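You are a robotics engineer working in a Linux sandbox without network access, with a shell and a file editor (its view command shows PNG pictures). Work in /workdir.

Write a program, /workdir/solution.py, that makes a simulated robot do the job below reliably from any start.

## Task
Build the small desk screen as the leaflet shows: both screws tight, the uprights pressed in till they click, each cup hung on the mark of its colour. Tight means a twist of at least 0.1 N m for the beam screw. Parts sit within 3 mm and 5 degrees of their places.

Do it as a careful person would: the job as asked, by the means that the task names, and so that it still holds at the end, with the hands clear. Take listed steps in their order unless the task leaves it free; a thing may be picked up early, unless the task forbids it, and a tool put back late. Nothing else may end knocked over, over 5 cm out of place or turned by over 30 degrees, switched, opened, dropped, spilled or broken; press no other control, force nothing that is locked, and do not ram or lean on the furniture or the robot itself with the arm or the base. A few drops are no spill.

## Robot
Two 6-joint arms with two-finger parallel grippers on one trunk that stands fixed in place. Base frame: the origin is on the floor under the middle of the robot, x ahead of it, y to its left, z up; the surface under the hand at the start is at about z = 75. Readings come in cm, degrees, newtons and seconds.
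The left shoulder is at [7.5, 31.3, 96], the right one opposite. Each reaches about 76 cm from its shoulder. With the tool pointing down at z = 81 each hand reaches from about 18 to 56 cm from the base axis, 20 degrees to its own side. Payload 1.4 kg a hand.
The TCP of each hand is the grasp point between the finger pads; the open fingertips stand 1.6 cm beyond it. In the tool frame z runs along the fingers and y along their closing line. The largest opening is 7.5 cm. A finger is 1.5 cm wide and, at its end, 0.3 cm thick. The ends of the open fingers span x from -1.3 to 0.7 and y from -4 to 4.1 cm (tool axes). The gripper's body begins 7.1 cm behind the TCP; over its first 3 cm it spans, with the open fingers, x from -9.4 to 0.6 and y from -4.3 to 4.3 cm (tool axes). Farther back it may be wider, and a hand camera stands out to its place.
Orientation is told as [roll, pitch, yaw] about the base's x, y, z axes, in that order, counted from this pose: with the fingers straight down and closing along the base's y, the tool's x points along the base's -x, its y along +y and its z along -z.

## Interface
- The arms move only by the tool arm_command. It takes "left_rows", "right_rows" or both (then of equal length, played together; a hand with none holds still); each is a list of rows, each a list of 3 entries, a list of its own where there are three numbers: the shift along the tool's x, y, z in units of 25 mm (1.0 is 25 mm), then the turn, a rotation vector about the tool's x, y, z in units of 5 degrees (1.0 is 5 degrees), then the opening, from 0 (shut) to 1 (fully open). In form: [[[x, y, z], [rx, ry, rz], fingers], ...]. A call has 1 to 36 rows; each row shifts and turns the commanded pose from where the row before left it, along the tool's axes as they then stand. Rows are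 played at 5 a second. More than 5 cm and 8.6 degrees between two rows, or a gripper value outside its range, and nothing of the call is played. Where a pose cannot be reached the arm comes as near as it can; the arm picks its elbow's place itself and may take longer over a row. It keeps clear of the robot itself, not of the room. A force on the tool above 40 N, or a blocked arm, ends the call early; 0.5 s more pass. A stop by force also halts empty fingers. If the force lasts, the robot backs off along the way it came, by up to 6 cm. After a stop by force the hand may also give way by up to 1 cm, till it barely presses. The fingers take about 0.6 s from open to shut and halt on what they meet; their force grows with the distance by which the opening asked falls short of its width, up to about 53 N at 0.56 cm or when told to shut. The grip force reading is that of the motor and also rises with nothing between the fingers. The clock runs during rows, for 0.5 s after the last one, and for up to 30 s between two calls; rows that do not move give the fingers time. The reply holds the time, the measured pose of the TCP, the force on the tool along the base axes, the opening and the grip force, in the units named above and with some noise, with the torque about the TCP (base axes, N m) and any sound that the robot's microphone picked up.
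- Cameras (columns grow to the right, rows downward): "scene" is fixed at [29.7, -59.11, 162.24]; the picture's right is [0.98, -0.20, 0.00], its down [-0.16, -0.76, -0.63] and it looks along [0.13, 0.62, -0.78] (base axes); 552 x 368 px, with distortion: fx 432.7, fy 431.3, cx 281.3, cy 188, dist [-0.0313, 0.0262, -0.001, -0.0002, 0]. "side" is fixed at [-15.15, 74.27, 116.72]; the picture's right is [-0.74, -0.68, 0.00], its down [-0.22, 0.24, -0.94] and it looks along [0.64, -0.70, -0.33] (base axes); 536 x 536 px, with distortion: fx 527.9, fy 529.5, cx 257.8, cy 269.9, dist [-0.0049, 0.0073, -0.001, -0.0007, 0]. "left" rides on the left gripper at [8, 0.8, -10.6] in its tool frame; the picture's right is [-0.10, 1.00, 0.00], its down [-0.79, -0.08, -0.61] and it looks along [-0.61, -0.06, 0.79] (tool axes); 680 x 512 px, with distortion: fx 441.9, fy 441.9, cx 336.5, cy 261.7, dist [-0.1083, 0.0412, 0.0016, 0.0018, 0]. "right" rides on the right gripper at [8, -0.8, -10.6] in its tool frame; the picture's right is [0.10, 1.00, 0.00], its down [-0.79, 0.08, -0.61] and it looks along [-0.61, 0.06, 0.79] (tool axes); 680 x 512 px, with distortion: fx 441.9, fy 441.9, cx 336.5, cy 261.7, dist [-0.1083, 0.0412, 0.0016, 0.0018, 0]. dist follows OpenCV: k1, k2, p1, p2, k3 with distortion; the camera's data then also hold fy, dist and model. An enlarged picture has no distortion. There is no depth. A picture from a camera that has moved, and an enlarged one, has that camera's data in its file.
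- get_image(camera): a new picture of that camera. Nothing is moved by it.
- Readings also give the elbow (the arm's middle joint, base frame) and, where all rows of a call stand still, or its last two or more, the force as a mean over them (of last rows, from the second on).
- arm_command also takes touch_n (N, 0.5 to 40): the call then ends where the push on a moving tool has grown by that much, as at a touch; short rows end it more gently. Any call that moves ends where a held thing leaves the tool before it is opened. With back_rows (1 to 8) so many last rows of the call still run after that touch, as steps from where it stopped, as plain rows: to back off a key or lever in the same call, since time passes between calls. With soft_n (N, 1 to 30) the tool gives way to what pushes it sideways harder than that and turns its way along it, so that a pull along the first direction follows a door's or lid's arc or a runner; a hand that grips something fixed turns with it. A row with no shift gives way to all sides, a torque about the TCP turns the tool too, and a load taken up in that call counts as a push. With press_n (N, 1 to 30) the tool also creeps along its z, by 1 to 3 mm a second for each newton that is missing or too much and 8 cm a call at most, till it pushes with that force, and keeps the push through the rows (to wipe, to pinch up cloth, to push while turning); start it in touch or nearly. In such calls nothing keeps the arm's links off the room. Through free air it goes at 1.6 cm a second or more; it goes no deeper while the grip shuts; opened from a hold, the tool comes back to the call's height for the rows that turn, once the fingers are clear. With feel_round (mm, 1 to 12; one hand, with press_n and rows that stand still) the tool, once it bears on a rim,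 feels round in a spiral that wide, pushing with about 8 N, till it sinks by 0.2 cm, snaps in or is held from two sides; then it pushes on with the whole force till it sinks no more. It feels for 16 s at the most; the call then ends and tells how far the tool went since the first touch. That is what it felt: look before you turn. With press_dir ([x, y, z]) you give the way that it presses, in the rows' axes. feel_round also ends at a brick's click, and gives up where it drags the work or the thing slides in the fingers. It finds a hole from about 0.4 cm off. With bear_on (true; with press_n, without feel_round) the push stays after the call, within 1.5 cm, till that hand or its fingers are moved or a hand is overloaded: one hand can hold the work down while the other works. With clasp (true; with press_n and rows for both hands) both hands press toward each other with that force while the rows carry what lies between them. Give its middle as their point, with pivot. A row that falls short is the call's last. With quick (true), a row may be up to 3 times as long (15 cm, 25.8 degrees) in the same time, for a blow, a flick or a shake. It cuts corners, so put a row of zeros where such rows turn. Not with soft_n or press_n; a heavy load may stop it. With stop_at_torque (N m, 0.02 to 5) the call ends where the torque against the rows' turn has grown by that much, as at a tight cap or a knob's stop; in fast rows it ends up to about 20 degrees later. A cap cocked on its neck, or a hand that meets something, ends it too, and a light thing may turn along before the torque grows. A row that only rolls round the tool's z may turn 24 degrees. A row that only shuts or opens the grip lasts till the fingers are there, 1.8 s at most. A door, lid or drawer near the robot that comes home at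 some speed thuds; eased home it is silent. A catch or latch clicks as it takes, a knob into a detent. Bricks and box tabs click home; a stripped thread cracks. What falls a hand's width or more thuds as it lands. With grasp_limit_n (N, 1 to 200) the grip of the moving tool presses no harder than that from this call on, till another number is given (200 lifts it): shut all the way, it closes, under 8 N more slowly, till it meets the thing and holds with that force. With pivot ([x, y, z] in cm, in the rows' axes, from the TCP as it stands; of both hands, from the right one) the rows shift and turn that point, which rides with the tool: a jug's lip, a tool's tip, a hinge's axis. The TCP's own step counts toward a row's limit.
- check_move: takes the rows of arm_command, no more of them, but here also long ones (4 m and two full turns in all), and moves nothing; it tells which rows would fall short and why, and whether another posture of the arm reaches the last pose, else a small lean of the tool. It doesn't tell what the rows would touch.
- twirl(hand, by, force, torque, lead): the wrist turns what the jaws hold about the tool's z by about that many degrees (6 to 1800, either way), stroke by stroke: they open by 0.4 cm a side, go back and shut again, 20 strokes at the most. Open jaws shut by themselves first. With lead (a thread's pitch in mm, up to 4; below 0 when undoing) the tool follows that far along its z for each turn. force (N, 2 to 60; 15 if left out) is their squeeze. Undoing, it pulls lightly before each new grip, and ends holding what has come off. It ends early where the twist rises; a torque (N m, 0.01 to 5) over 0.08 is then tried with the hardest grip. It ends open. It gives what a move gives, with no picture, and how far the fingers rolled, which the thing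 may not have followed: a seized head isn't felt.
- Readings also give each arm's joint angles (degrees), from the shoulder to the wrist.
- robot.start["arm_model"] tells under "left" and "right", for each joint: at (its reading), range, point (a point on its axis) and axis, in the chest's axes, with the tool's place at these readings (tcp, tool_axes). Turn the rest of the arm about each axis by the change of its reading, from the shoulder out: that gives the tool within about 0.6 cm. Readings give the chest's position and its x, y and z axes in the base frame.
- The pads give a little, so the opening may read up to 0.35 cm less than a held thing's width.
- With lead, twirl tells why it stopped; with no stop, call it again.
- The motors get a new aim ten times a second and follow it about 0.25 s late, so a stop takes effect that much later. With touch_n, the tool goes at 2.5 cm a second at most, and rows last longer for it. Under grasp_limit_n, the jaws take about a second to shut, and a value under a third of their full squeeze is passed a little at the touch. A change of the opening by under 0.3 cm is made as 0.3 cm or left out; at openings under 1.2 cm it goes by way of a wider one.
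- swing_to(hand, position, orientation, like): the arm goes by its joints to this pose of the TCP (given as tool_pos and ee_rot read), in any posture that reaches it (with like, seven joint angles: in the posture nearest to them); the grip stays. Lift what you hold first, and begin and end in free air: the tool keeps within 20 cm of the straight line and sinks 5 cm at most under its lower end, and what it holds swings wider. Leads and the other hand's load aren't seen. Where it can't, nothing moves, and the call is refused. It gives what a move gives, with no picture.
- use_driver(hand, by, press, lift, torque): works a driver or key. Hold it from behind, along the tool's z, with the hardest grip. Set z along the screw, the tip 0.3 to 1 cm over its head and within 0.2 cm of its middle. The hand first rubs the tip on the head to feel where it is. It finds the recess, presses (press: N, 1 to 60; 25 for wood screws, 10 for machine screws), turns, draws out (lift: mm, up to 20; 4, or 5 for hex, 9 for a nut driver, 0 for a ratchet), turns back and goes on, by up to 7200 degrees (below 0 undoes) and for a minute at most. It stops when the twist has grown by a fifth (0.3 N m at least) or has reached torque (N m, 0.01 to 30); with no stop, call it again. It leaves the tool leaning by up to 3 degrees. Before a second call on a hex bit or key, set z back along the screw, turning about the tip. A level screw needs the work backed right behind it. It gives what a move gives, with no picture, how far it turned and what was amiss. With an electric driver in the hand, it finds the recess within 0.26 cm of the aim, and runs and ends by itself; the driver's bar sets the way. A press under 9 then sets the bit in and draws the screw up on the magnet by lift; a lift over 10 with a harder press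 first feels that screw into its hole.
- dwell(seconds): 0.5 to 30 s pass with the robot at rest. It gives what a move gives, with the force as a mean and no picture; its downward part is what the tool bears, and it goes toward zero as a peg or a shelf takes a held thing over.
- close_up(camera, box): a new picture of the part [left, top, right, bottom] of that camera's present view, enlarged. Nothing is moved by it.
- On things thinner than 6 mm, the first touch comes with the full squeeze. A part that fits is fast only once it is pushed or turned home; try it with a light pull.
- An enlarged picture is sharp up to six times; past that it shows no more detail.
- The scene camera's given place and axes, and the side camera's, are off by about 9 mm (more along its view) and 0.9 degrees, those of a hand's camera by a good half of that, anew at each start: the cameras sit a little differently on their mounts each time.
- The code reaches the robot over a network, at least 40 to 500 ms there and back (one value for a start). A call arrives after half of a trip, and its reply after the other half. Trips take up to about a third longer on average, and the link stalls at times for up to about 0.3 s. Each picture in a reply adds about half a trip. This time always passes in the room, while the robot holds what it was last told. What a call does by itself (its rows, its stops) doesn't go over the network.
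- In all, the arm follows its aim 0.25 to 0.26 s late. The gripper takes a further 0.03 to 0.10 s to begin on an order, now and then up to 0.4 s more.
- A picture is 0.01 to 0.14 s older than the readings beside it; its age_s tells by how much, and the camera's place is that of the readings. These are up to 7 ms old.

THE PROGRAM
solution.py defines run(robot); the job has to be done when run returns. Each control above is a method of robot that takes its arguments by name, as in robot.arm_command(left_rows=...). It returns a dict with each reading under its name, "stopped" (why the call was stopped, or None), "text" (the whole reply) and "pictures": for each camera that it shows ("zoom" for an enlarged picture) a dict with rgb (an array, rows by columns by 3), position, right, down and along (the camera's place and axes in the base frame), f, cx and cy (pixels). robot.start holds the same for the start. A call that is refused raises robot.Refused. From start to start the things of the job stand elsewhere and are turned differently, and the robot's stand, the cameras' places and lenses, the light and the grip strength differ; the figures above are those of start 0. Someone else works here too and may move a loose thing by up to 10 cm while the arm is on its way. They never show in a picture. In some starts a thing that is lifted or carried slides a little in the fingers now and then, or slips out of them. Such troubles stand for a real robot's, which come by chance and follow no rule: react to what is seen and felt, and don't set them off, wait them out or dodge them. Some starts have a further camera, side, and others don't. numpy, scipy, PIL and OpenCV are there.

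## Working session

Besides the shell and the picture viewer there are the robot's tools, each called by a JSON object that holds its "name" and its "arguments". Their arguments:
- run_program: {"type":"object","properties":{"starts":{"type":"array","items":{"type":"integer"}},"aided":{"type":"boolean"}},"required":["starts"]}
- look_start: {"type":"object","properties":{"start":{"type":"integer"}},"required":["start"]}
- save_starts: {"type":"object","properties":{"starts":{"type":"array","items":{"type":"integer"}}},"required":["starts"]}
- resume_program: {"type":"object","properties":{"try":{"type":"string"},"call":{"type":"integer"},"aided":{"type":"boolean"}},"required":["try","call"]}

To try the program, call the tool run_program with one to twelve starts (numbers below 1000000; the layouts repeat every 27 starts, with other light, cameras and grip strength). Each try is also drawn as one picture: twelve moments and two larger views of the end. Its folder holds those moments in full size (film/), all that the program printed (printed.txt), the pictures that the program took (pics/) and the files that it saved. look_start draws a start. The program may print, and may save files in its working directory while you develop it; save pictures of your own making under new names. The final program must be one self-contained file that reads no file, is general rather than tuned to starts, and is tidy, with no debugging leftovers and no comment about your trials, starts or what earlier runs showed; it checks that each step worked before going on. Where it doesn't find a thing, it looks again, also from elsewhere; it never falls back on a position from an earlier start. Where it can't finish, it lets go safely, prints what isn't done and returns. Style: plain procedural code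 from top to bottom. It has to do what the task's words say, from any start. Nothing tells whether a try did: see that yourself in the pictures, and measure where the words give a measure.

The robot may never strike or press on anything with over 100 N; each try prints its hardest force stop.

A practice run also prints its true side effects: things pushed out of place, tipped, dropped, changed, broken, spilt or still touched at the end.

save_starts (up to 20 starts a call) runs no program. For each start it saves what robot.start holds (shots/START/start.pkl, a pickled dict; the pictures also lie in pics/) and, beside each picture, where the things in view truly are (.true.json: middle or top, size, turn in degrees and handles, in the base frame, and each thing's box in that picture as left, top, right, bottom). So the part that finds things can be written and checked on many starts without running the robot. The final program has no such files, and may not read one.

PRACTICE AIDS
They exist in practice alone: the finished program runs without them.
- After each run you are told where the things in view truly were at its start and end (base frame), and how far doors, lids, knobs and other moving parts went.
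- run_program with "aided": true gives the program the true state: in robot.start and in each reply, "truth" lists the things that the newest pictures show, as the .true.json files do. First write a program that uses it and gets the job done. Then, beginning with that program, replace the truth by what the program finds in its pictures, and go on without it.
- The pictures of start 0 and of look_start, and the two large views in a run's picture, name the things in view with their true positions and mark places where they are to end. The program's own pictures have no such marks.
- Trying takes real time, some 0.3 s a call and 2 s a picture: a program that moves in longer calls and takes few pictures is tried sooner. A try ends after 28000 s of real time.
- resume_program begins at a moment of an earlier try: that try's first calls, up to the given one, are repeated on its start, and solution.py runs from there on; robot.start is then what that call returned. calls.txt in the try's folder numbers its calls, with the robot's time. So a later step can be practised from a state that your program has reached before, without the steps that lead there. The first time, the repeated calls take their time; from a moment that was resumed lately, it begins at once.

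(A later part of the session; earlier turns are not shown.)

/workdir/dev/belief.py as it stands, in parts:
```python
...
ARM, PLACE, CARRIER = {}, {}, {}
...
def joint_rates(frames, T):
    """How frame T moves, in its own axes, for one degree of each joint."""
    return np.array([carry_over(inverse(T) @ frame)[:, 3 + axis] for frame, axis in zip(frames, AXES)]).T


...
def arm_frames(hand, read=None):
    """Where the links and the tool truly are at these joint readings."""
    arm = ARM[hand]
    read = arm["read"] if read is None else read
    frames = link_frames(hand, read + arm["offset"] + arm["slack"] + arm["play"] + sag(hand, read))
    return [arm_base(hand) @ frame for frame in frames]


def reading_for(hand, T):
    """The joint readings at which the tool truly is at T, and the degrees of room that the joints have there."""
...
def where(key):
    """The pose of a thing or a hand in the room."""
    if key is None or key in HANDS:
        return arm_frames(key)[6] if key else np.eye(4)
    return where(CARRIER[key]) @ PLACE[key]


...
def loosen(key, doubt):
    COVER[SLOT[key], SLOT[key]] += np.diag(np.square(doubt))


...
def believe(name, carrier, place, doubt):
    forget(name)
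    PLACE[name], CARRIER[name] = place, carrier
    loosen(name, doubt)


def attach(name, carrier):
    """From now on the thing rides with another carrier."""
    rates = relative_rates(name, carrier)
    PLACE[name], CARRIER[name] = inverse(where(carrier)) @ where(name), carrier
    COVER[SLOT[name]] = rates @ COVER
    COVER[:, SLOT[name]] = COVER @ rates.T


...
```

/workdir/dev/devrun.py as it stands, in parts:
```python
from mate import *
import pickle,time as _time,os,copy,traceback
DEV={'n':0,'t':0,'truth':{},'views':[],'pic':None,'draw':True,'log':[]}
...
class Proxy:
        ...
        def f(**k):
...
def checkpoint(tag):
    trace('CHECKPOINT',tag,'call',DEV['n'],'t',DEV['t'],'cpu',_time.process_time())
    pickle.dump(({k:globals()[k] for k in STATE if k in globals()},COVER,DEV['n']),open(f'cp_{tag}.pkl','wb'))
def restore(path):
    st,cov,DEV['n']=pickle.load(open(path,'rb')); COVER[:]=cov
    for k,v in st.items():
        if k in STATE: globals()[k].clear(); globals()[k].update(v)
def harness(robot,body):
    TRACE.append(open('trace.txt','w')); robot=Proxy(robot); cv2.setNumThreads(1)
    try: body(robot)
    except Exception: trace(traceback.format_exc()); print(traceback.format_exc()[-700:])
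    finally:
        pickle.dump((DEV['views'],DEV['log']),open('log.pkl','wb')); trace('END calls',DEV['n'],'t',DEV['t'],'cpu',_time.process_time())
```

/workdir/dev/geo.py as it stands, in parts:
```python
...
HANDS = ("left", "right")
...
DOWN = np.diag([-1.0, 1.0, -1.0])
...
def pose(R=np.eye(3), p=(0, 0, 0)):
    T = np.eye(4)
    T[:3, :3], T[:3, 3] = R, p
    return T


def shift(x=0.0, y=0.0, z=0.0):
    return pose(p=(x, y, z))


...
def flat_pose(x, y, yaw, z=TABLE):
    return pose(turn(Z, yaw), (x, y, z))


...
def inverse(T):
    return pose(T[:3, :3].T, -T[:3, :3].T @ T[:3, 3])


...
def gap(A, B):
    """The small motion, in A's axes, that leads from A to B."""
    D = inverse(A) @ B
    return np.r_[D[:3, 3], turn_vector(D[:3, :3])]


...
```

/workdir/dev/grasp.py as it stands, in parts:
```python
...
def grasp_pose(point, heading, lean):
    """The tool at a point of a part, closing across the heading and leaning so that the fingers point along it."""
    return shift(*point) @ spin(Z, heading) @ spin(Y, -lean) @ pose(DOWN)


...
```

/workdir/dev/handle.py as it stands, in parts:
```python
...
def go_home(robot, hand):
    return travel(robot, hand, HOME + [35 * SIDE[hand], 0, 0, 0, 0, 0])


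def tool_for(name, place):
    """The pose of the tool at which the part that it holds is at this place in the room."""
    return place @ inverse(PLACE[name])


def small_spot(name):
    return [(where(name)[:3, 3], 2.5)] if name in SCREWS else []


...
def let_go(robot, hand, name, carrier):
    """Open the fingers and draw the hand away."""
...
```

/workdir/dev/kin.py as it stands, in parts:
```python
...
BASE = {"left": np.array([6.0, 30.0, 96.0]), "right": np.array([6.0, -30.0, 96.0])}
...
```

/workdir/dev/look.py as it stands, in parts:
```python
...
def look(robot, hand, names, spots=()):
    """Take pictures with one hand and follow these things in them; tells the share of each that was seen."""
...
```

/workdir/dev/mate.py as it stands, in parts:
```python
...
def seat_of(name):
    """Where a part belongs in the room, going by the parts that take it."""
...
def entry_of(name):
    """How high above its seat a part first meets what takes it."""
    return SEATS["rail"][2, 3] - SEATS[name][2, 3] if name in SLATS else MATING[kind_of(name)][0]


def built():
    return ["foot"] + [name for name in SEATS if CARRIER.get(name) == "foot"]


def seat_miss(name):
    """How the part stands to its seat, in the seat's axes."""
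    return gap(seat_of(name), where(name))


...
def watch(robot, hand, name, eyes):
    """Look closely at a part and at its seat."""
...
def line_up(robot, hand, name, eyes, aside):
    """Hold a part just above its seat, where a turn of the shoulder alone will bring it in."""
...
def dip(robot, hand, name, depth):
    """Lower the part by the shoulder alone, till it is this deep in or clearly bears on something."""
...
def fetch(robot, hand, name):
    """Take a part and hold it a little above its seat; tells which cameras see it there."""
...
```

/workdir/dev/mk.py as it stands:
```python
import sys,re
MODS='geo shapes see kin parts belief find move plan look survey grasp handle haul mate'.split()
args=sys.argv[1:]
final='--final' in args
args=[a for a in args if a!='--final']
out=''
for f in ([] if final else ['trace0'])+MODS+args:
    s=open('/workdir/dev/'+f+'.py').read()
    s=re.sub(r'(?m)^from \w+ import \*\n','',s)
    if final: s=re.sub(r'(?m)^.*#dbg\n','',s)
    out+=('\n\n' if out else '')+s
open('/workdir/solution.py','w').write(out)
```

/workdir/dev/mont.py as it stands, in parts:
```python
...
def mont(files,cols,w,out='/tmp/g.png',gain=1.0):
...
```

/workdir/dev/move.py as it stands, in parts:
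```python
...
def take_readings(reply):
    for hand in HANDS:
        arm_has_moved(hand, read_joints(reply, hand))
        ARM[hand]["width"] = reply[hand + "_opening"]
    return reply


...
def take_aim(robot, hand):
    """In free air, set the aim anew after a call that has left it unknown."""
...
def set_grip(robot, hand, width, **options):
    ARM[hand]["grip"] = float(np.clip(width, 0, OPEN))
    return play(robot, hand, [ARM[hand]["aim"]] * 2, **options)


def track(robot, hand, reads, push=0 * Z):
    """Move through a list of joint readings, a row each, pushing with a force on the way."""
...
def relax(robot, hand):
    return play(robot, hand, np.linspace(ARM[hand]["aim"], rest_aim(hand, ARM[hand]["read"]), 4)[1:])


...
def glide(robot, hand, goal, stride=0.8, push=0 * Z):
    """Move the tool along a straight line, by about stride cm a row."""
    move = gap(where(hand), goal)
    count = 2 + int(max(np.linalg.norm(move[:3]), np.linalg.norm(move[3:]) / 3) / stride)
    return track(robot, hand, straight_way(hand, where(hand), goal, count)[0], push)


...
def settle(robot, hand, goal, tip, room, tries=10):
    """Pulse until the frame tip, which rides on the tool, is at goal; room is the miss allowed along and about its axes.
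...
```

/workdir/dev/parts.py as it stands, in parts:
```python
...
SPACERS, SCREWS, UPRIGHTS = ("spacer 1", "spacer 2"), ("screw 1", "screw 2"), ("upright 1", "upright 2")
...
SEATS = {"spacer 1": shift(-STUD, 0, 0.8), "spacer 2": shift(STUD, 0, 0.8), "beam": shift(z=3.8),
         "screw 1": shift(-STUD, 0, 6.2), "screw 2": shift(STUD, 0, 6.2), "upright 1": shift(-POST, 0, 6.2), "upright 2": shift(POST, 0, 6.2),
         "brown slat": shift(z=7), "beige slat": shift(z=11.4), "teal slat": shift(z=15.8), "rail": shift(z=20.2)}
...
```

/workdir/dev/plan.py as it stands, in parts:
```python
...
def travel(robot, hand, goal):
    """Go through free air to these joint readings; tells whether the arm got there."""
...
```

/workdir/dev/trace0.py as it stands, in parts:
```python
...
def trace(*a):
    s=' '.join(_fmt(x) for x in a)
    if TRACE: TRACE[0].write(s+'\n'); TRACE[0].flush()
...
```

View /workdir/start0/pics/000_scene.png

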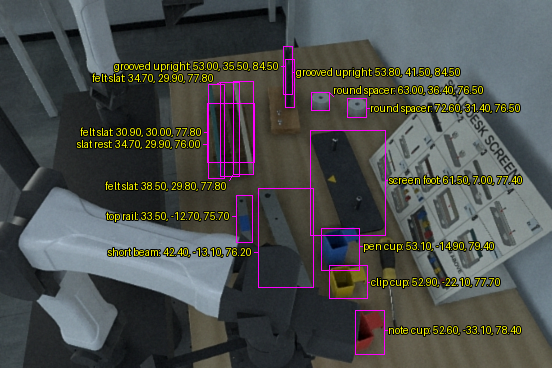

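```bash
cd /workdir; ls runs | head -30; ls runs/001*/pics | head -30; ls /tmp/*.png | head -30; cat shots/0/pics/000_scene.true.json | head -c 2500
```

```text
002_start7
003_start0
004_start4
005_start4
006_start4
007_start6
008_start4
009_start0
009_start1
009_start2
009_start8
010_start0
010_start1
011_start2
012_start2
013_start0
014_start1
014_start11
014_start14
014_start2
014_start3
014_start5
014_start6
014_start9
015_start0
016_start0
017_start0
018_start1
019_start1
020_start1
/tmp/g.png
/tmp/g2.png
{"time_s": 0.0, "things": [{"name": "screen foot", "centre": [61.5, 7.0, 77.4], "size": [34.0, 10.0, 4.8], "yaw": -90.0, "tilt": 0, "foot_top_z": [75.0, 79.8], "box": [310, 130, 385, 235]}, {"name": "round spacer", "centre": [72.6, 31.4, 76.5], "size": [5.2, 5.2, 3.0], "yaw": -164.0, "tilt": 0, "foot_top_z": [75.0, 78.0], "box": [347, 98, 366, 117]}, {"name": "round spacer", "centre": [63.0, 36.4, 76.5], "size": [5.2, 5.2, 3.0], "yaw": -167.0, "tilt": 0, "foot_top_z": [75.0, 78.0], "box": [311, 92, 329, 110]}, {"name": "short beam", "centre": [42.4, -13.1, 76.2], "size": [38.0, 4.0, 2.4], "yaw": -84.0, "tilt": 0, "foot_top_z": [75.0, 77.4], "box": [258, 188, 313, 287]}, {"name": "felt slat", "centre": [34.7, 29.9, 77.8], "size": [33.4, 1.2, 4.4], "yaw": -92.0, "tilt": 0, "foot_top_z": [75.6, 80.0], "box": [220, 82, 239, 176]}, {"name": "felt slat", "centre": [38.5, 29.8, 77.8], "size": [33.4, 1.2, 4.4], "yaw": -92.0, "tilt": 0, "foot_top_z": [75.6, 80.0], "box": [233, 81, 253, 174]}, {"name": "felt slat", "centre": [30.9, 30.0, 77.8], "size": [33.4, 1.2, 4.4], "yaw": -92.0, "tilt": 0, "foot_top_z": [75.6, 80.0], "box": [208, 84, 224, 178]}, {"name": "top rail", "centre": [33.5, -12.7, 75.7], "size": [38.0, 2.2, 1.4], "yaw": -92.0, "tilt": 0, "foot_top_z": [75.0, 76.4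], "box": [236, 195, 252, 242]}, {"name": "pen cup", "centre": [53.1, -14.9, 79.4], "size": [4.6, 6.7, 8.9], "yaw": -84.0, "tilt": 0, "foot_top_z": [75.0, 83.9], "box": [321, 228, 359, 270]}, {"name": "clip cup", "centre": [52.9, -22.1, 77.7], "size": [5.0, 6.7, 5.4], "yaw": -92.0, "tilt": 0, "foot_top_z": [75.0, 80.4], "box": [329, 265, 367, 298]}, {"name": "note cup", "centre": [52.6, -33.1, 78.4], "size": [5.8, 6.3, 6.9], "yaw": -83.0, "tilt": 0, "foot_top_z": [75.0, 81.9], "box": [355, 310, 384, 354]}, {"name": "beam screw", "centre": [49.5, 32.5, 77.2], "size": [1.1, 1.1, 2.4], "yaw": 172.0, "tilt": 0, "foot_top_z": [76.0, 78.4]}, {"name": "grooved upright", "centre": [53.8, 41.5, 84.5], "size": [2.8, 2.1, 17.1], "yaw": -98.0, "tilt": 0, "foot_top_z": [76.0, 93.1], "box": [283, 46, 292, 94]}, {"name": "beam screw", "centre": [49.0, 28.5, 77.2], "size": [1.1, 1.1, 2.4], "yaw": 172.0, "tilt": 0, "foot_top_z": [76.0, 78.4]}, {"name": "grooved upright", "centre": [53.0, 35.5, 84.5], "size": [2.8, 2.1, 17.1], "yaw": -98.0, "tilt": 0, "foot_top_z": [76.0, 93.1], "box": [285, 59, 294, 107]}, {"name": "slat rest", "centre": [34.7, 29.9, 76.0], "size": [20.0, 11.0, 2.0], "yaw": -92.0, "tilt": 0, "fls: cannot access 'runs/001*/pics': No such file or directory
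```

```bash
cd /workdir; for d in runs/00[2-8]*; do echo $d $(ls $d/pics/*.png | wc -l) $(ls $d/pics | grep -c zoom); done; ls runs/002_start7/pics | head -40; grep -n "zoom\|close_up" runs/00[2-4]*/calls.txt | head -20
```

```text
runs/002_start7 12 16
runs/003_start0 6 2
runs/004_start4 34 0
runs/005_start4 35 40
runs/006_start4 9 0
runs/007_start6 7 0
runs/008_start4 20 4
000_left.json
000_left.png
000_right.json
000_right.png
000_scene.json
000_scene.png
000_side.json
000_side.png
001_zoom.json
001_zoom.png
002_zoom.json
002_zoom.png
003_zoom.json
003_zoom.png
004_zoom.json
004_zoom.png
005_zoom.json
005_zoom.png
006_zoom.json
006_zoom.png
007_zoom.json
007_zoom.png
008_zoom.json
008_zoom.png
runs/002_start7/calls.txt:1:1 0.2 s close_up
runs/002_start7/calls.txt:2:2 0.5 s close_up
runs/002_start7/calls.txt:3:3 0.9 s close_up
runs/002_start7/calls.txt:4:4 1.2 s close_up
runs/002_start7/calls.txt:5:5 1.5 s close_up
runs/002_start7/calls.txt:6:6 1.9 s close_up
runs/002_start7/calls.txt:7:7 2.2 s close_up
runs/002_start7/calls.txt:8:8 2.5 s close_up
runs/003_start0/calls.txt:58:58 47.0 s close_up
```

```bash
cd /workdir/dev; python3 -c "
import mont,glob
mont.mont(sorted(glob.glob('/workdir/runs/002_start7/pics/*zoom.png')),3,560,gain=1.4)"
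```

```text
(no output)
```

View /tmp/g.png

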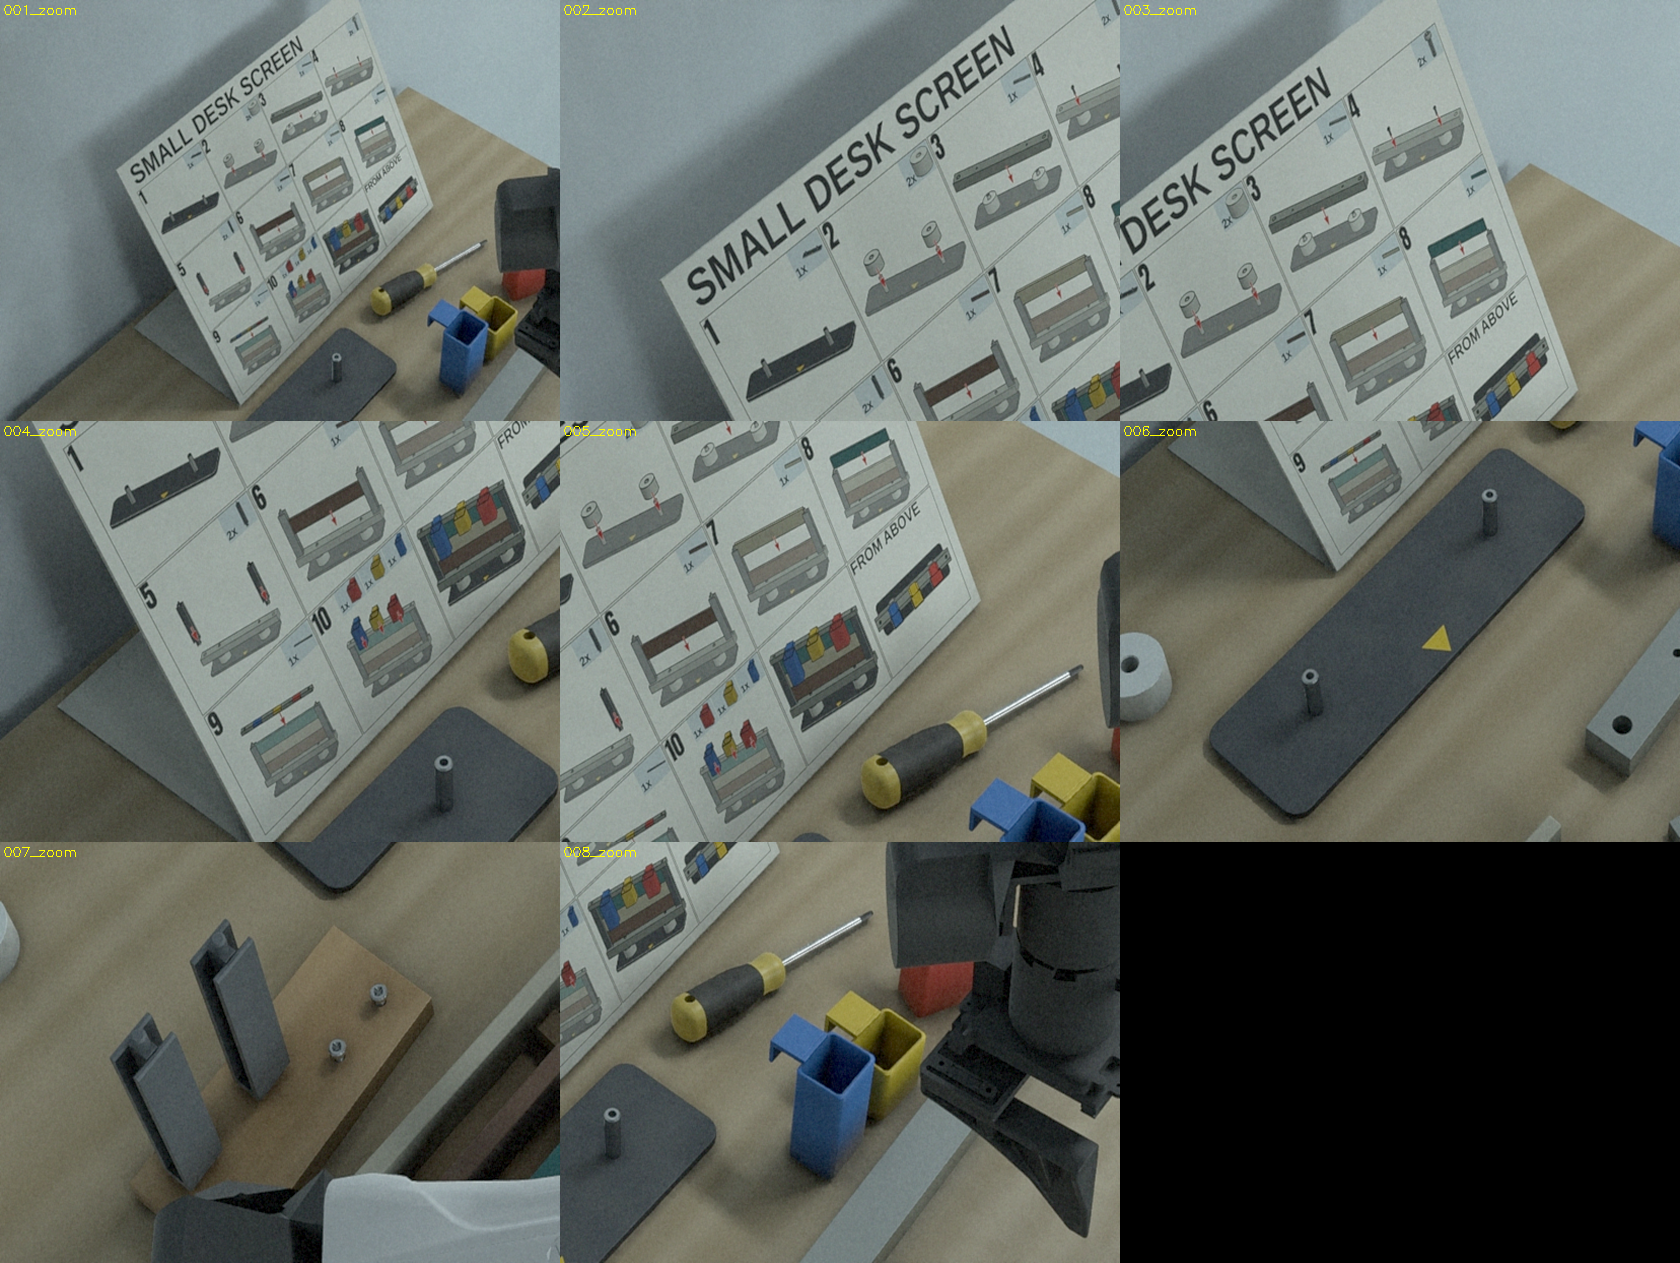

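```bash
cd /workdir/dev; cat > x1.py <<'EOF'
def body(robot):
    restore('/workdir/runs/023_start0/cp_done_beam.pkl')
    go_home(robot,'right')
    hand,name='left','screw 1'
    eyes=fetch(robot,hand,name); checkpoint('fetched_'+name)
    for k in range(6):
        trace('LINED',line_up(robot,hand,name,eyes,0*Z))
        dip(robot,hand,name,0.35)
        watch(robot,hand,name,eyes)
        if seat_miss(name)[2]<entry_of(name)-0.15: break
    else: print(name,'not in'); return False
    print(name,'in after',k+1)
    for k in range(3):
        h=seat_miss(name)[2]
        if h<0.7: break
        glide(robot,hand,tool_for(name,shift(z=max(h-1.5,0.5))@seat_of(name)),0.3,-2*Z); trace('LOWER',seat_miss(name))
    watch(robot,hand,name,eyes); checkpoint('down_'+name)
def run(robot): harness(robot,body)
EOF
python3 mk.py devrun x1
cat > /workdir/dev/tv <<'EOF'
#!/bin/bash
# compact trace view: tv NNN[_startS] [extra grep -v]
grep -hv "follow\|SHOW\|pulse${2:+\\|$2}" /workdir/runs/$1*/trace.txt | sed 's/ sd .*//' | awk '/settle/{n++; last=$0; next} {if(n){print last, n; n=0} print}' | cut -c1-${W:-170}
EOF
chmod +x tv
```

```text
(no output)
```

{"name": "resume_program", "arguments": {"try": "023_start0", "call": 366, "aided": true}}

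```text
start 0: the program ran to its end; ended at 641 s after 52 calls; force stops 0; side effects: screen screw1 is still touched; picture: runs/024_start0/film.png
truly, at the start (base frame, cm): screen foot middle [61.5, 7.0, 77.4], turned -90.0 degrees; round spacer middle [72.6, 31.4, 76.5], turned -164.0 degrees; round spacer middle [63.0, 36.4, 76.5], turned -167.0 degrees; short beam middle [42.4, -13.1, 76.2], turned -84.0 degrees; felt slat middle [34.7, 29.9, 77.8], turned -92.0 degrees; felt slat middle [38.5, 29.8, 77.8], turned -92.0 degrees; felt slat middle [30.9, 30.0, 77.8], turned -92.0 degrees; top rail middle [33.5, -12.7, 75.7], turned -92.0 degrees; pen cup middle [53.1, -14.9, 79.4], turned -84.0 degrees; clip cup middle [52.9, -22.1, 77.7], turned -92.0 degrees; note cup middle [52.6, -33.1, 78.4], turned -83.0 degrees; beam screw middle [49.5, 32.5, 77.2], turned 172.0 degrees; grooved upright middle [53.8, 41.5, 84.5], turned -98.0 degrees; beam screw middle [49.0, 28.5, 77.2], turned 172.0 degrees; grooved upright middle [53.0, 35.5, 84.5], turned -98.0 degrees; slat rest middle [34.7, 29.9, 76.0], turned -92.0 degrees
truly, at the end (base frame, cm): screen foot middle [38.8, 4.1, 77.4], turned -140.0 degrees; round spacer middle [46.4, 10.5, 77.3], turned 74.0 degrees; round spacer middle [31.1, -2.3, 77.3], turned 78.0 degrees; short beam middle [38.8, 4.1, 80.0], turned -140.0 degrees; felt slat middle [34.7, 29.9, 77.8], turned -92.0 degrees; felt slat middle [38.5, 29.8, 77.8], turned -92.0 degrees; felt slat middle [30.9, 30.0, 77.8], turned -92.0 degrees; top rail middle [26.2, -31.1, 75.7], turned -86.0 degrees; pen cup middle [54.9, -43.8, 79.4], turned -89.0 degrees; clip cup middle [52.9, -22.1, 77.7], turned -92.0 degrees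; note cup middle [52.6, -33.1, 78.4], turned -83.0 degrees; beam screw middle [49.5, 32.5, 77.2], turned 172.0 degrees; grooved upright middle [53.8, 41.5, 84.5], turned -98.0 degrees; beam screw middle [46.5, 10.5, 80.9], turned 130.0 degrees; grooved upright middle [53.0, 35.5, 84.5], turned -98.0 degrees; slat rest middle [34.7, 29.9, 76.0], turned -92.0 degrees
screw 1 in after 1
```

```bash
cd /workdir/dev; ./tv 024; python3 -c "
import mont,glob
fs=sorted(glob.glob('/workdir/runs/024_start0/ov_*'))
print([f[-14:-4] for f in fs])
mont.mont(fs[:6]+fs[-6:],4,420)"
```

```text
  travel right [-35.00 0.00 105.00 65.00 0.00 0.00] corners 2
  track right 28 miss [0.13 -0.03 -0.21 0.33 0.23 0.18]
  grasp left screw 1 merit 7.84 8.00 5.20 at [0.00 0.00 1.55] lean 0.00 1.10
  travel left [-3.43 47.61 56.58 74.55 -0.42 -14.48] corners 3
  track left 24 miss [0.18 -0.29 -0.19 0.13 -0.48 0.05]
  is there screw 1 0.87 0.52
  track left 11 miss [0.07 -0.63 0.27 0.14 -0.32 0.13]
  is there screw 1 0.81 0.43
  track left 8 miss [0.01 -0.57 0.04 0.17 -0.28 0.20]
   settle left [0.07 -0.04 -0.05 0.16 0.12 0.10] 11
  gripped screw 1 0.95 1.10 [-0.06 0.04 0.05 -0.15 -0.10 -0.10]
  track left 5 miss [0.09 0.69 -0.07 -0.26 -0.07 0.00] screw 1 [0.00 -0.29 -0.14 0.14 0.03 0.00]
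  track left 6 miss [0.04 0.51 0.24 -0.24 -0.03 -0.01] screw 1 [0.00 -0.29 -0.15 0.15 0.03 0.00]
  in hand screw 1 [0.10 -0.02 0.08 -0.42 -1.44 -0.13] 0.95
  travel left [-29.05 52.48 53.94 71.87 0.17 -30.75] corners 3
  track left 17 miss [-0.00 -0.35 -0.26 0.09 -0.17 0.17] screw 1 [0.00 -0.31 -0.16 0.10 0.08 -0.00]
  viewpoint right [46.35 9.80 81.58] 2 [35.82 -10.77 98.80] 1.51 1.00
  travel right [11.72 32.12 126.31 -4.21 60.01 -112.40] corners 2
  track right 27 miss [0.07 -0.22 0.49 -0.29 -0.81 -0.21]
  watch left screw 1 0.86 [-0.11 0.10 4.45 0.36 -0.36 0.42]
  watch right screw 1 0.77 [-0.11 0.12 4.46 0.13 -0.40 0.41]
  track left 6 miss [0.06 0.19 0.41 -0.19 -0.25 0.15] screw 1 [0.00 -0.31 -0.16 0.11 0.08 -0.00]
CHECKPOINT fetched_screw 1 call 400 t 628.70 cpu 4.54
   settle left [-0.00 0.00 -0.04 -0.23 0.17 -0.06] 3
  watch left screw 1 0.91 [-0.03 0.04 2.26 0.24 -0.31 0.13]
  watch right screw 1 0.61 [-0.03 0.04 2.26 0.27 -0.33 0.13]
LINED True
   dip 0.20 [-0.02 0.04 2.20 0.22 -0.36 0.13]
   dip 0.60 [-0.02 0.04 2.11 0.18 -0.38 0.13]
   dip 1.00 [0.03 -0.10 1.60 -0.46 -0.62 0.13]
  watch left screw 1 0.90 [0.05 -0.13 1.57 -0.41 -0.67 0.14]
  watch right screw 1 0.65 [0.05 -0.12 1.57 -0.38 -0.69 0.14]
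  track left 5 miss [-0.04 0.14 0.09 0.15 -0.33 0.04] screw 1 [0.00 -0.31 -0.16 0.11 0.08 -0.00]
LOWER [0.01 -0.13 0.38 -0.20 -0.38 0.05]
  watch left screw 1 0.85 [0.10 -0.13 0.47 -0.21 -0.48 0.08]
  watch right screw 1 0.00 [0.10 -0.13 0.47 -0.21 -0.48 0.08]
CHECKPOINT down_screw 1 call 418 t 639.90 cpu 8.14
END calls 418 t 639.90 cpu 8.14
['_0371_left', '_0372_left', '_0374_left', '_0375_left', '_0390_left', '_0391_left', '_0396_left', '_0397_left', '0398_right', '0399_right', '_0403_left', '_0404_left', '0405_right', '0406_right', '_0410_left', '_0411_left', '0412_right', '0413_right', '_0415_left', '_0416_left', '0417_right', '0418_right']
```

View /tmp/g.png

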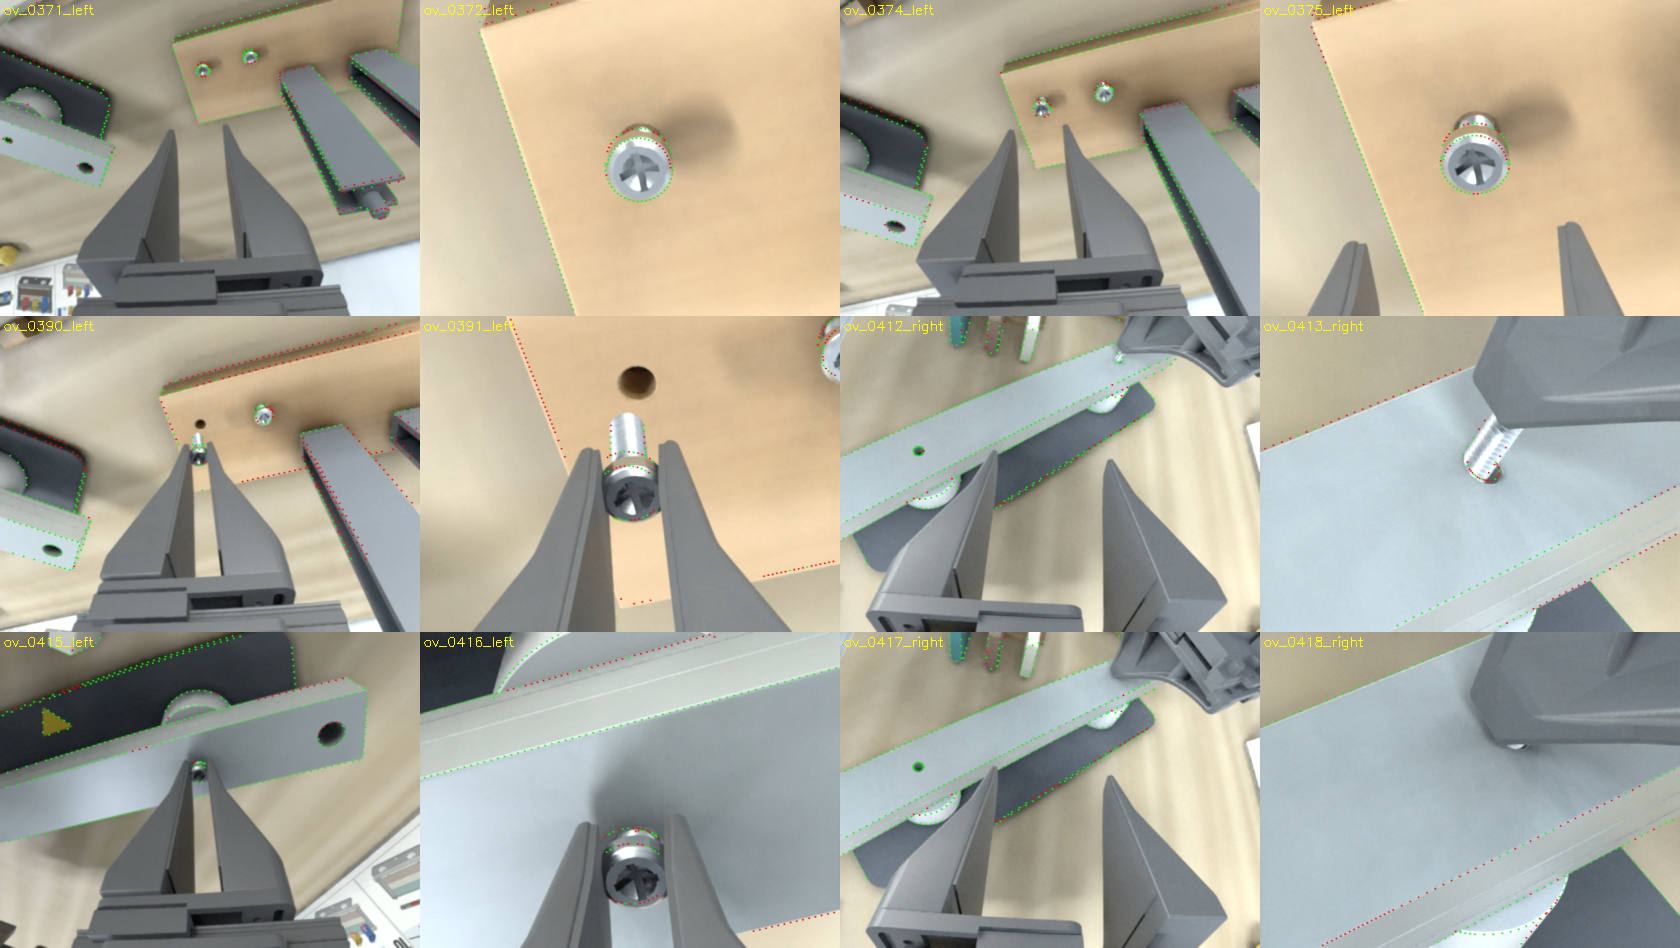

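```bash
cd /workdir/dev; cat > x1.py <<'EOF'
def screws_truth():
    t=DEV['truth']; t=t.get('things',t) if isinstance(t,dict) else t
    return [{k:v for k,v in x.items() if k not in('box','size','foot_top_z')} for x in t if x['name']=='beam screw']
def body(robot):
    restore('/workdir/runs/024_start0/cp_down_screw 1.pkl')
    hand,name='left','screw 1'
    attach(name,'foot')
    for k in range(5):
        r=take_readings(robot.twirl(hand=hand,by=540,force=20,torque=0.15,lead=1.0))
        trace(r['text'][:1500] if k==0 else '')
        loosen(name,[0.02,0.02,0.15,0.5,0.5,0.5])
        watch(robot,hand,name,['left','right'])
        trace('TOOL',gap(seat_of(name),where(hand)@pose(DOWN)),ARM[hand]['read'],screws_truth())
        checkpoint(f'tw{k}')
def run(robot): harness(robot,body)
EOF
python3 mk.py devrun x1
```

```text
(no output)
```

{"name": "resume_program", "arguments": {"try": "024_start0", "call": 418, "aided": true}}

```text
start 0: the program ran to its end; ended at 673 s after 25 calls; force stops 0; side effects: screen screw1 is still touched; picture: runs/025_start0/film.png
truly, at the start (base frame, cm): screen foot middle [61.5, 7.0, 77.4], turned -90.0 degrees; round spacer middle [72.6, 31.4, 76.5], turned -164.0 degrees; round spacer middle [63.0, 36.4, 76.5], turned -167.0 degrees; short beam middle [42.4, -13.1, 76.2], turned -84.0 degrees; felt slat middle [34.7, 29.9, 77.8], turned -92.0 degrees; felt slat middle [38.5, 29.8, 77.8], turned -92.0 degrees; felt slat middle [30.9, 30.0, 77.8], turned -92.0 degrees; top rail middle [33.5, -12.7, 75.7], turned -92.0 degrees; pen cup middle [53.1, -14.9, 79.4], turned -84.0 degrees; clip cup middle [52.9, -22.1, 77.7], turned -92.0 degrees; note cup middle [52.6, -33.1, 78.4], turned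 -83.0 degrees; beam screw middle [49.5, 32.5, 77.2], turned 172.0 degrees; grooved upright middle [53.8, 41.5, 84.5], turned -98.0 degrees; beam screw middle [49.0, 28.5, 77.2], turned 172.0 degrees; grooved upright middle [53.0, 35.5, 84.5], turned -98.0 degrees; slat rest middle [34.7, 29.9, 76.0], turned -92.0 degrees
truly, at the end (base frame, cm): screen foot middle [38.8, 4.1, 77.4], turned -140.0 degrees; round spacer middle [46.4, 10.5, 77.3], turned 74.0 degrees; round spacer middle [31.1, -2.3, 77.3], turned 78.0 degrees; short beam middle [38.8, 4.1, 80.0], turned -140.0 degrees; felt slat middle [34.7, 29.9, 77.8], turned -92.0 degrees; felt slat middle [38.5, 29.8, 77.8], turned -92.0 degrees; felt slat middle [30.9, 30.0, 77.8], turned -92.0 degrees; top rail middle [26.2, -31.1, 75.7], turned -86.0 degrees; pen cup middle [54.9, -43.8, 79.4], turned -89.0 degrees; clip cup middle [52.9, -22.1, 77.7], turned -92.0 degrees; note cup middle [52.6, -33.1, 78.4], turned -83.0 degrees; beam screw middle [49.5, 32.5, 77.2], turned 172.0 degrees; grooved upright middle [53.8, 41.5, 84.5], turned -98.0 degrees; beam screw middle [46.5, 10.5, 80.9], turned 58.0 degrees; grooved upright middle [53.0, 35.5, 84.5], turned -98.0 degrees; slat rest middle [34.7, 29.9, 76.0], turned -92.0 degrees
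```

```bash
cd /workdir/dev; W=700 ./tv 025
```

```text
REPLY 419 twirl fingers rolled: 60.0 | strokes: 1 | stopped: the grip shut on nothing
time: 657.1
left_tool_pos: [46.71, 9.18, 83.77]
left_ee_rot: [2.7, -0.4, -115.4]
left_ft_force: [0.7, -0.2, 1.9]
left_mean force: [1.03, -0.8, 0.89]
left_ft_torque: [0.02, 0.02, 0.04]
left_opening: 0.0
left_finger_force: 40.7
left_joint angles: [32.5, 44.9, 0.0, 74.6, 57.7, 90.0, -82.8]
left_elbow: [23.41, 18.9, 114.69]
right_tool_pos: [39.31, -6.36, 87.35]
right_ee_rot: [13.0, 61.8, -78.2]
right_ft_force: [0.2, -0.5, -0.5]
right_mean force: [0.13, 0.07, -0.35]
right_ft_torque: [-0.01, 0.0, -0.01]
right_opening: 5.67
right_finger_force: 0.1
right_joint angles: [11.7, 31.9, 0.0, 126.7, -4.5, 30.8, 112.6]
right_elbow: [21.59, -26.8, 118.41]
chest position: [-0.02, -0.0, 96.0]
chest axes: [[1.0, 0.0, 0.0], [0.0, 1.0, 0.0], [0.0, 0.0, 1.0]]
fingers rolled: 60.0
strokes: 1
stopped: the grip shut on nothing
  watch left screw 1 0.69 [0.08 -0.10 0.28 -0.61 -0.52 0.10]
  watch right screw 1 0.73 [0.12 -0.09 0.19 -0.84 -0.36 0.10]
TOOL [0.37 0.79 2.56 1.16 1.34 24.46] [-32.55 44.95 74.62 57.69 -0.03 -82.82] ({'name': 'beam screw', 'centre': [49.5, 32.5, 77.2], 'yaw': 172.0, 'tilt': 0} {'name': 'beam screw', 'centre': [46.5, 10.5, 80.9], 'yaw': 58.0, 'tilt': 0})
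CHECKPOINT tw0 call 423 t 657.10 cpu 1.79
REPLY 424 twirl fingers rolled: 0.0 | strokes: 0 | stopped: the jaws are shut, and hold nothing

  watch left screw 1 0.74 [0.11 -0.07 0.12 -0.99 -0.35 0.12]
  watch right screw 1 0.72 [0.10 -0.07 0.17 -0.97 -0.42 0.12]
TOOL [0.39 0.80 2.56 1.12 1.35 24.43] [-32.55 44.93 74.67 57.66 -0.03 -82.82] ({'name': 'beam screw', 'centre': [49.5, 32.5, 77.2], 'yaw': 172.0, 'tilt': 0} {'name': 'beam screw', 'centre': [46.5, 10.5, 80.9], 'yaw': 58.0, 'tilt': 0})
CHECKPOINT tw1 call 428 t 660.80 cpu 2.92
REPLY 429 twirl fingers rolled: 0.0 | strokes: 0 | stopped: the jaws are shut, and hold nothing

  watch left screw 1 0.73 [0.10 -0.05 0.26 -1.10 -0.39 0.14]
  watch right screw 1 0.00 [0.12 -0.05 0.21 -1.12 -0.37 0.14]
TOOL [0.39 0.80 2.55 1.08 1.37 24.41] [-32.55 44.93 74.67 57.66 -0.03 -82.82] ({'name': 'beam screw', 'centre': [49.5, 32.5, 77.2], 'yaw': 172.0, 'tilt': 0} {'name': 'beam screw', 'centre': [46.5, 10.5, 80.9], 'yaw': 58.0, 'tilt': 0})
CHECKPOINT tw2 call 433 t 664.40 cpu 4.03
REPLY 434 twirl fingers rolled: 0.0 | strokes: 0 | stopped: the jaws are shut, and hold nothing

  watch left screw 1 0.81 [0.12 -0.04 0.22 -1.25 -0.39 0.18]
  watch right screw 1 0.56 [0.13 -0.03 0.20 -1.34 -0.39 0.18]
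TOOL [0.39 0.80 2.55 1.05 1.38 24.41] [-32.55 44.92 74.68 57.67 -0.03 -82.82] ({'name': 'beam screw', 'centre': [49.5, 32.5, 77.2], 'yaw': 172.0, 'tilt': 0} {'name': 'beam screw', 'centre': [46.5, 10.5, 80.9], 'yaw': 58.0, 'tilt': 0})
CHECKPOINT tw3 call 438 t 668.00 cpu 5.19
REPLY 439 twirl fingers rolled: 0.0 | strokes: 0 | stopped: the jaws are shut, and hold nothing

  watch left screw 1 0.78 [0.12 -0.02 0.19 -1.48 -0.39 0.21]
  watch right screw 1 0.81 [0.12 -0.02 0.18 -1.41 -0.40 0.21]
TOOL [0.39 0.81 2.55 1.02 1.39 24.41] [-32.55 44.92 74.68 57.67 -0.03 -82.82] ({'name': 'beam screw', 'centre': [49.5, 32.5, 77.2], 'yaw': 172.0, 'tilt': 0} {'name': 'beam screw', 'centre': [46.5, 10.5, 80.9], 'yaw': 58.0, 'tilt': 0})
CHECKPOINT tw4 call 443 t 671.60 cpu 6.30
END calls 443 t 671.60 cpu 6.30
```

```bash
cd /workdir/dev; cat > t11.py <<'EOF'
from devrun import *
np.set_printoptions(precision=2,suppress=True,linewidth=170)
restore('/workdir/runs/024_start0/cp_down_screw 1.pkl')
def stroke(hand,read,pivot,angles):
    goal=(arm_frames(hand,read)[6]@pivot)[:3,3]; out=[]
    for a in angles:
        read=np.r_[read[:5],a]
        for _ in range(4):
            fr=arm_frames(hand,read); p=(fr[6]@pivot)[:3,3]
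            read=read+np.r_[0,0,0,np.linalg.solve(joint_rates(fr,shift(*p))[:2,3:5],(goal-p)[:2]),0]
        out.append(read)
    return np.array(out)
for name in SCREWS:
  seat=seat_of(name)
  for hand in HANDS:
    for lean in (8,11,13.5,16):
      h=np.degrees(np.arctan2(*(seat[:2,3]-BASE[hand][:2])[::-1]))
      P=shift(*seat[:3,3]); tool=grasp_pose((0,0,0),h,lean)@shift(-0.2,0,-1.6)
      read,room=reading_for(hand,P@tool)
      rs=stroke(hand,read,inverse(tool),np.arange(-90,91,30))
      T=arm_frames(hand,rs)[6]
      print(name,hand,lean,read.round(),'z',(T@inverse(tool))[:,2,3]-seat[2,3],'roll',np.degrees(np.arcsin(T[:,2,1])).round(1),'lean',np.degrees(np.arcsin(-T[:,2,0])).round()[[0,1,3]])
EOF
python3 t11.py
```

```text
screw 1 left 8 [-26.  47.  73.  51.  -1.  -0.] z [-0.15 -0.12 -0.04 -0.   -0.04 -0.12 -0.15] roll [-2.2 -3.6 -2.9  0.   2.9  3.6  2.2] lean [14. 12.  8.]
screw 1 left 11 [-26.  44.  78.  46.  -1.  -0.] z [-0.15 -0.12 -0.04 -0.   -0.04 -0.12 -0.15] roll [ 0.8 -1.  -1.3  0.   1.3  1.  -0.8] lean [14. 14. 11.]
screw 1 left 13.5 [-26.  41.  83.  41.  -1.  -0.] z [-0.15 -0.12 -0.04 -0.   -0.04 -0.12 -0.15] roll [ 3.3  1.1 -0.1  0.   0.1 -1.2 -3.3] lean [14. 15. 13.]
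screw 1 left 16 [-26.  39.  87.  37.  -1.  -0.] z [-0.15 -0.12 -0.04 -0.   -0.04 -0.12 -0.15] roll [ 5.8  3.3  1.2 -0.  -1.2 -3.3 -5.8] lean [14. 16. 16.]
screw 1 right 8 [43. 79. 14. 81.  4. -1.] z [-1.3  -1.26 -1.18 -1.15 -1.19 -1.27 -1.3 ] roll [-2.3 -3.7 -2.9  0.1  2.9  3.6  2.1] lean [14. 12.  8.]
screw 1 right 11 [43. 78. 14. 78.  4. -1.] z [-1.06 -1.03 -0.95 -0.91 -0.96 -1.03 -1.06] roll [ 0.7 -1.1 -1.3  0.   1.3  0.9 -0.9] lean [14. 14. 11.]
screw 1 right 13.5 [43. 78. 14. 76.  4. -1.] z [-0.85 -0.82 -0.74 -0.7  -0.75 -0.82 -0.85] roll [ 3.2  1.1 -0.1  0.   0.  -1.3 -3.4] lean [14. 15. 14.]
screw 1 right 16 [43. 78. 14. 74.  4. -1.] z [-0.64 -0.6  -0.52 -0.48 -0.53 -0.6  -0.63] roll [ 5.7  3.2  1.2 -0.  -1.3 -3.4 -5.9] lean [14. 16. 16.]
screw 2 left 8 [-53.  38.  88.  45.  -2.   0.] z [-0.15 -0.12 -0.04 -0.   -0.04 -0.12 -0.15] roll [-2.2 -3.6 -2.9 -0.   2.8  3.6  2.2] lean [14. 12.  8.]
screw 2 left 11 [-53.  35.  92.  40.  -2.   0.] z [-0.15 -0.12 -0.04 -0.   -0.04 -0.12 -0.15] roll [ 0.8 -1.  -1.4 -0.   1.3  1.  -0.8] lean [14. 14. 11.]
screw 2 left 13.5 [-53.  33.  96.  36.  -2.   0.] z [-0.15 -0.12 -0.04 -0.   -0.04 -0.12 -0.15] roll [ 3.3  1.1 -0.1 -0.   0.1 -1.2 -3.3] lean [14. 15. 13.]
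screw 2 left 16 [-53.  31. 100.  32.  -2.   0.] z [-0.15 -0.12 -0.04 -0.   -0.04 -0.12 -0.15] roll [ 5.8  3.3  1.2  0.  -1.2 -3.3 -5.8] lean [14. 16. 16.]
screw 2 right 8 [46. 32. 98. 43.  4. -0.] z [-0.15 -0.11 -0.04 -0.   -0.04 -0.12 -0.15] roll [-2.3 -3.7 -2.9  0.   2.8  3.5  2.1] lean [14. 12.  8.]
screw 2 right 11 [ 46.  29. 103.  39.   4.  -0.] z [-0.15 -0.11 -0.04 -0.   -0.04 -0.12 -0.15] roll [ 0.7 -1.1 -1.4  0.   1.3  0.9 -0.9] lean [14. 14. 11.]
screw 2 right 13.5 [ 46.  27. 106.  35.   4.  -0.] z [-0.15 -0.11 -0.04 -0.   -0.04 -0.12 -0.15] roll [ 3.2  1.1 -0.1  0.   0.  -1.2 -3.4] lean [14. 15. 13.]
screw 2 right 16 [ 45.  25. 109.  31.   4.  -0.] z [-0.15 -0.11 -0.04 -0.   -0.04 -0.12 -0.15] roll [ 5.7  3.2  1.2 -0.  -1.2 -3.4 -5.9] lean [14. 16. 16.]
```

```bash
cd /workdir/dev; cat > screw.py <<'EOF'
from mate import *
# ---------------------------------------------------------------- turning a screw with the fingers
# The tool leans so that its fingertips are right under the wrist, which can then roll it round the screw by itself.

STROKE = np.linspace(60, -60, 17)
HEAD_GRASP = grasp_pose((0, 0, 0), 0, 11) @ shift(-0.15, 0, -1.65)


def wrist_stroke(hand, read, rolls):
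    """Readings that follow on from read, with the wrist at each of the rolls and the fingertips in their place."""
    pivot, reads = inverse(HEAD_GRASP), []
    goal = (arm_frames(hand, read)[6] @ pivot)[:3, 3]
    for roll in rolls:
        read = np.r_[read[:5], roll]
        for _ in range(4):
            frames = arm_frames(hand, read)
            point = (frames[6] @ pivot)[:3, 3]
            read[3:5] += np.linalg.solve(joint_rates(frames, shift(*point))[:2, 3:5], (goal - point)[:2])
        reads.append(read)
    return np.array(reads)


def stroke_start(hand, name, height):
    """The tool's pose at which a stroke begins, with the fingertips this high above the beam."""
    head = seat_of(name)[:3, 3] + (height + 0.22) * Z
    out = head - BASE[hand]
    middle = reading_for(hand, flat_pose(*head[:2], np.degrees(np.arctan2(out[1], out[0])), head[2]) @ HEAD_GRASP)[0]
    return arm_frames(hand, wrist_stroke(hand, middle, STROKE[:1])[0])[6]


def head_height(robot, hand, name):
    """Look how far a screw still stands out of the beam."""
    loosen(name, [0, 0, 0.1, 0, 0, 0])
    look(robot, hand, built(), small_spot(name))
    return seat_miss(name)[2]
EOF
sed -i 's/haul mate/haul mate screw/' mk.py; sed -i 's/^from mate import/from screw import/' devrun.py
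cat > x1.py <<'EOF'
def screws_truth():
    t=DEV['truth']; t=t.get('things',t) if isinstance(t,dict) else t
    return [(x['centre'][2],x['yaw']) for x in t if x['name']=='beam screw' and x['centre'][2]>79]
def body(robot):
    restore('/workdir/runs/024_start0/cp_down_screw 1.pkl')
    hand,name='left','screw 1'
    go_home(robot,'right')
    let_go(robot,hand,name,'foot')
    believe(name,'beam',inverse(SEATS['beam'])@SEATS[name]@shift(z=0.5),[0.02,0.02,0.1,0.5,0.5,0.1]); attach(name,'foot')
    ARM[hand]['grip']=2.6
    travel(robot,hand,reading_for(hand,stroke_start(hand,name,2.5))[0])
    h=head_height(robot,hand,name)
    glide(robot,hand,stroke_start(hand,name,0.7),0.4)
    checkpoint('ready')
    for k in range(20):
        h=head_height(robot,hand,name)
        goal=stroke_start(hand,name,max(h-0.15,0.05)); tip=inverse(goal)@shift(*(goal@inverse(HEAD_GRASP))[:3,3])
        settle(robot,hand,goal@tip,tip,[0.12,0.12,0.06,3,3,10])
        set_grip(robot,hand,0); w=ARM[hand]['width']
        reads=wrist_stroke(hand,ARM[hand]['read'],STROKE[1:])
        r=track(robot,hand,reads,-2*Z)
        trace('STROKE',k,'h',h,screws_truth(),'w',w,ARM[hand]['width'],'tq',np.array(r[hand+'_ft_torque']),'tip',gap(seat_of(name),where(hand)@inverse(HEAD_GRASP))[:3])
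        relax(robot,hand)
        set_grip(robot,hand,2.6)
        track(robot,hand,wrist_stroke(hand,ARM[hand]['read'],STROKE[::-1][1:]))
        take_aim(robot,hand)
        checkpoint(f's{k}')
def run(robot): harness(robot,body)
EOF
python3 mk.py devrun x1
```

```text
(no output)
```

{"name": "resume_program", "arguments": {"try": "024_start0", "call": 418, "aided": true}}

```text
start 0: the program ran to its end; ended at 974 s after 198 calls; force stops 0; side effects: none; picture: runs/026_start0/film.png
truly, at the start (base frame, cm): screen foot middle [61.5, 7.0, 77.4], turned -90.0 degrees; round spacer middle [72.6, 31.4, 76.5], turned -164.0 degrees; round spacer middle [63.0, 36.4, 76.5], turned -167.0 degrees; short beam middle [42.4, -13.1, 76.2], turned -84.0 degrees; felt slat middle [34.7, 29.9, 77.8], turned -92.0 degrees; felt slat middle [38.5, 29.8, 77.8], turned -92.0 degrees; felt slat middle [30.9, 30.0, 77.8], turned -92.0 degrees; top rail middle [33.5, -12.7, 75.7], turned -92.0 degrees; pen cup middle [53.1, -14.9, 79.4], turned -84.0 degrees; clip cup middle [52.9, -22.1, 77.7], turned -92.0 degrees; note cup middle [52.6, -33.1, 78.4], turned -83.0 degrees; beam screw middle [49.5, 32.5, 77.2], turned 172.0 degrees; grooved upright middle [53.8, 41.5, 84.5], turned -98.0 degrees; beam screw middle [49.0, 28.5, 77.2], turned 172.0 degrees; grooved upright middle [53.0, 35.5, 84.5], turned -98.0 degrees; slat rest middle [34.7, 29.9, 76.0], turned -92.0 degrees
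truly, at the end (base frame, cm): screen foot middle [38.8, 4.1, 77.4], turned -140.0 degrees; round spacer middle [46.4, 10.5, 77.3], turned 75.0 degrees; round spacer middle [31.1, -2.3, 77.3], turned 78.0 degrees; short beam middle [38.8, 4.1, 80.0], turned -140.0 degrees; felt slat middle [34.7, 29.9, 77.8], turned -92.0 degrees; felt slat middle [38.5, 29.8, 77.8], turned -92.0 degrees; felt slat middle [30.9, 30.0, 77.8], turned -92.0 degrees; top rail middle [26.2, -31.1, 75.7], turned -86.0 degrees; pen cup middle [54.9, -43.8, 79.4], turned -89.0 degrees; clip cup middle [52.9, -22.1, 77.7], turned -92.0 degrees; note cup middle [52.6, -33.1, 78.4], turned -83.0 degrees; beam screw middle [49.5, 32.5, 77.2], turned 172.0 degrees; grooved upright middle [53.8, 41.5, 84.5], turned -98.0 degrees; beam screw middle [46.5, 10.5, 80.4], turned 46.0 degrees; grooved upright middle [53.0, 35.5, 84.5], turned -98.0 degrees; slat rest middle [34.7, 29.9, 76.0], turned -92.0 degrees
```

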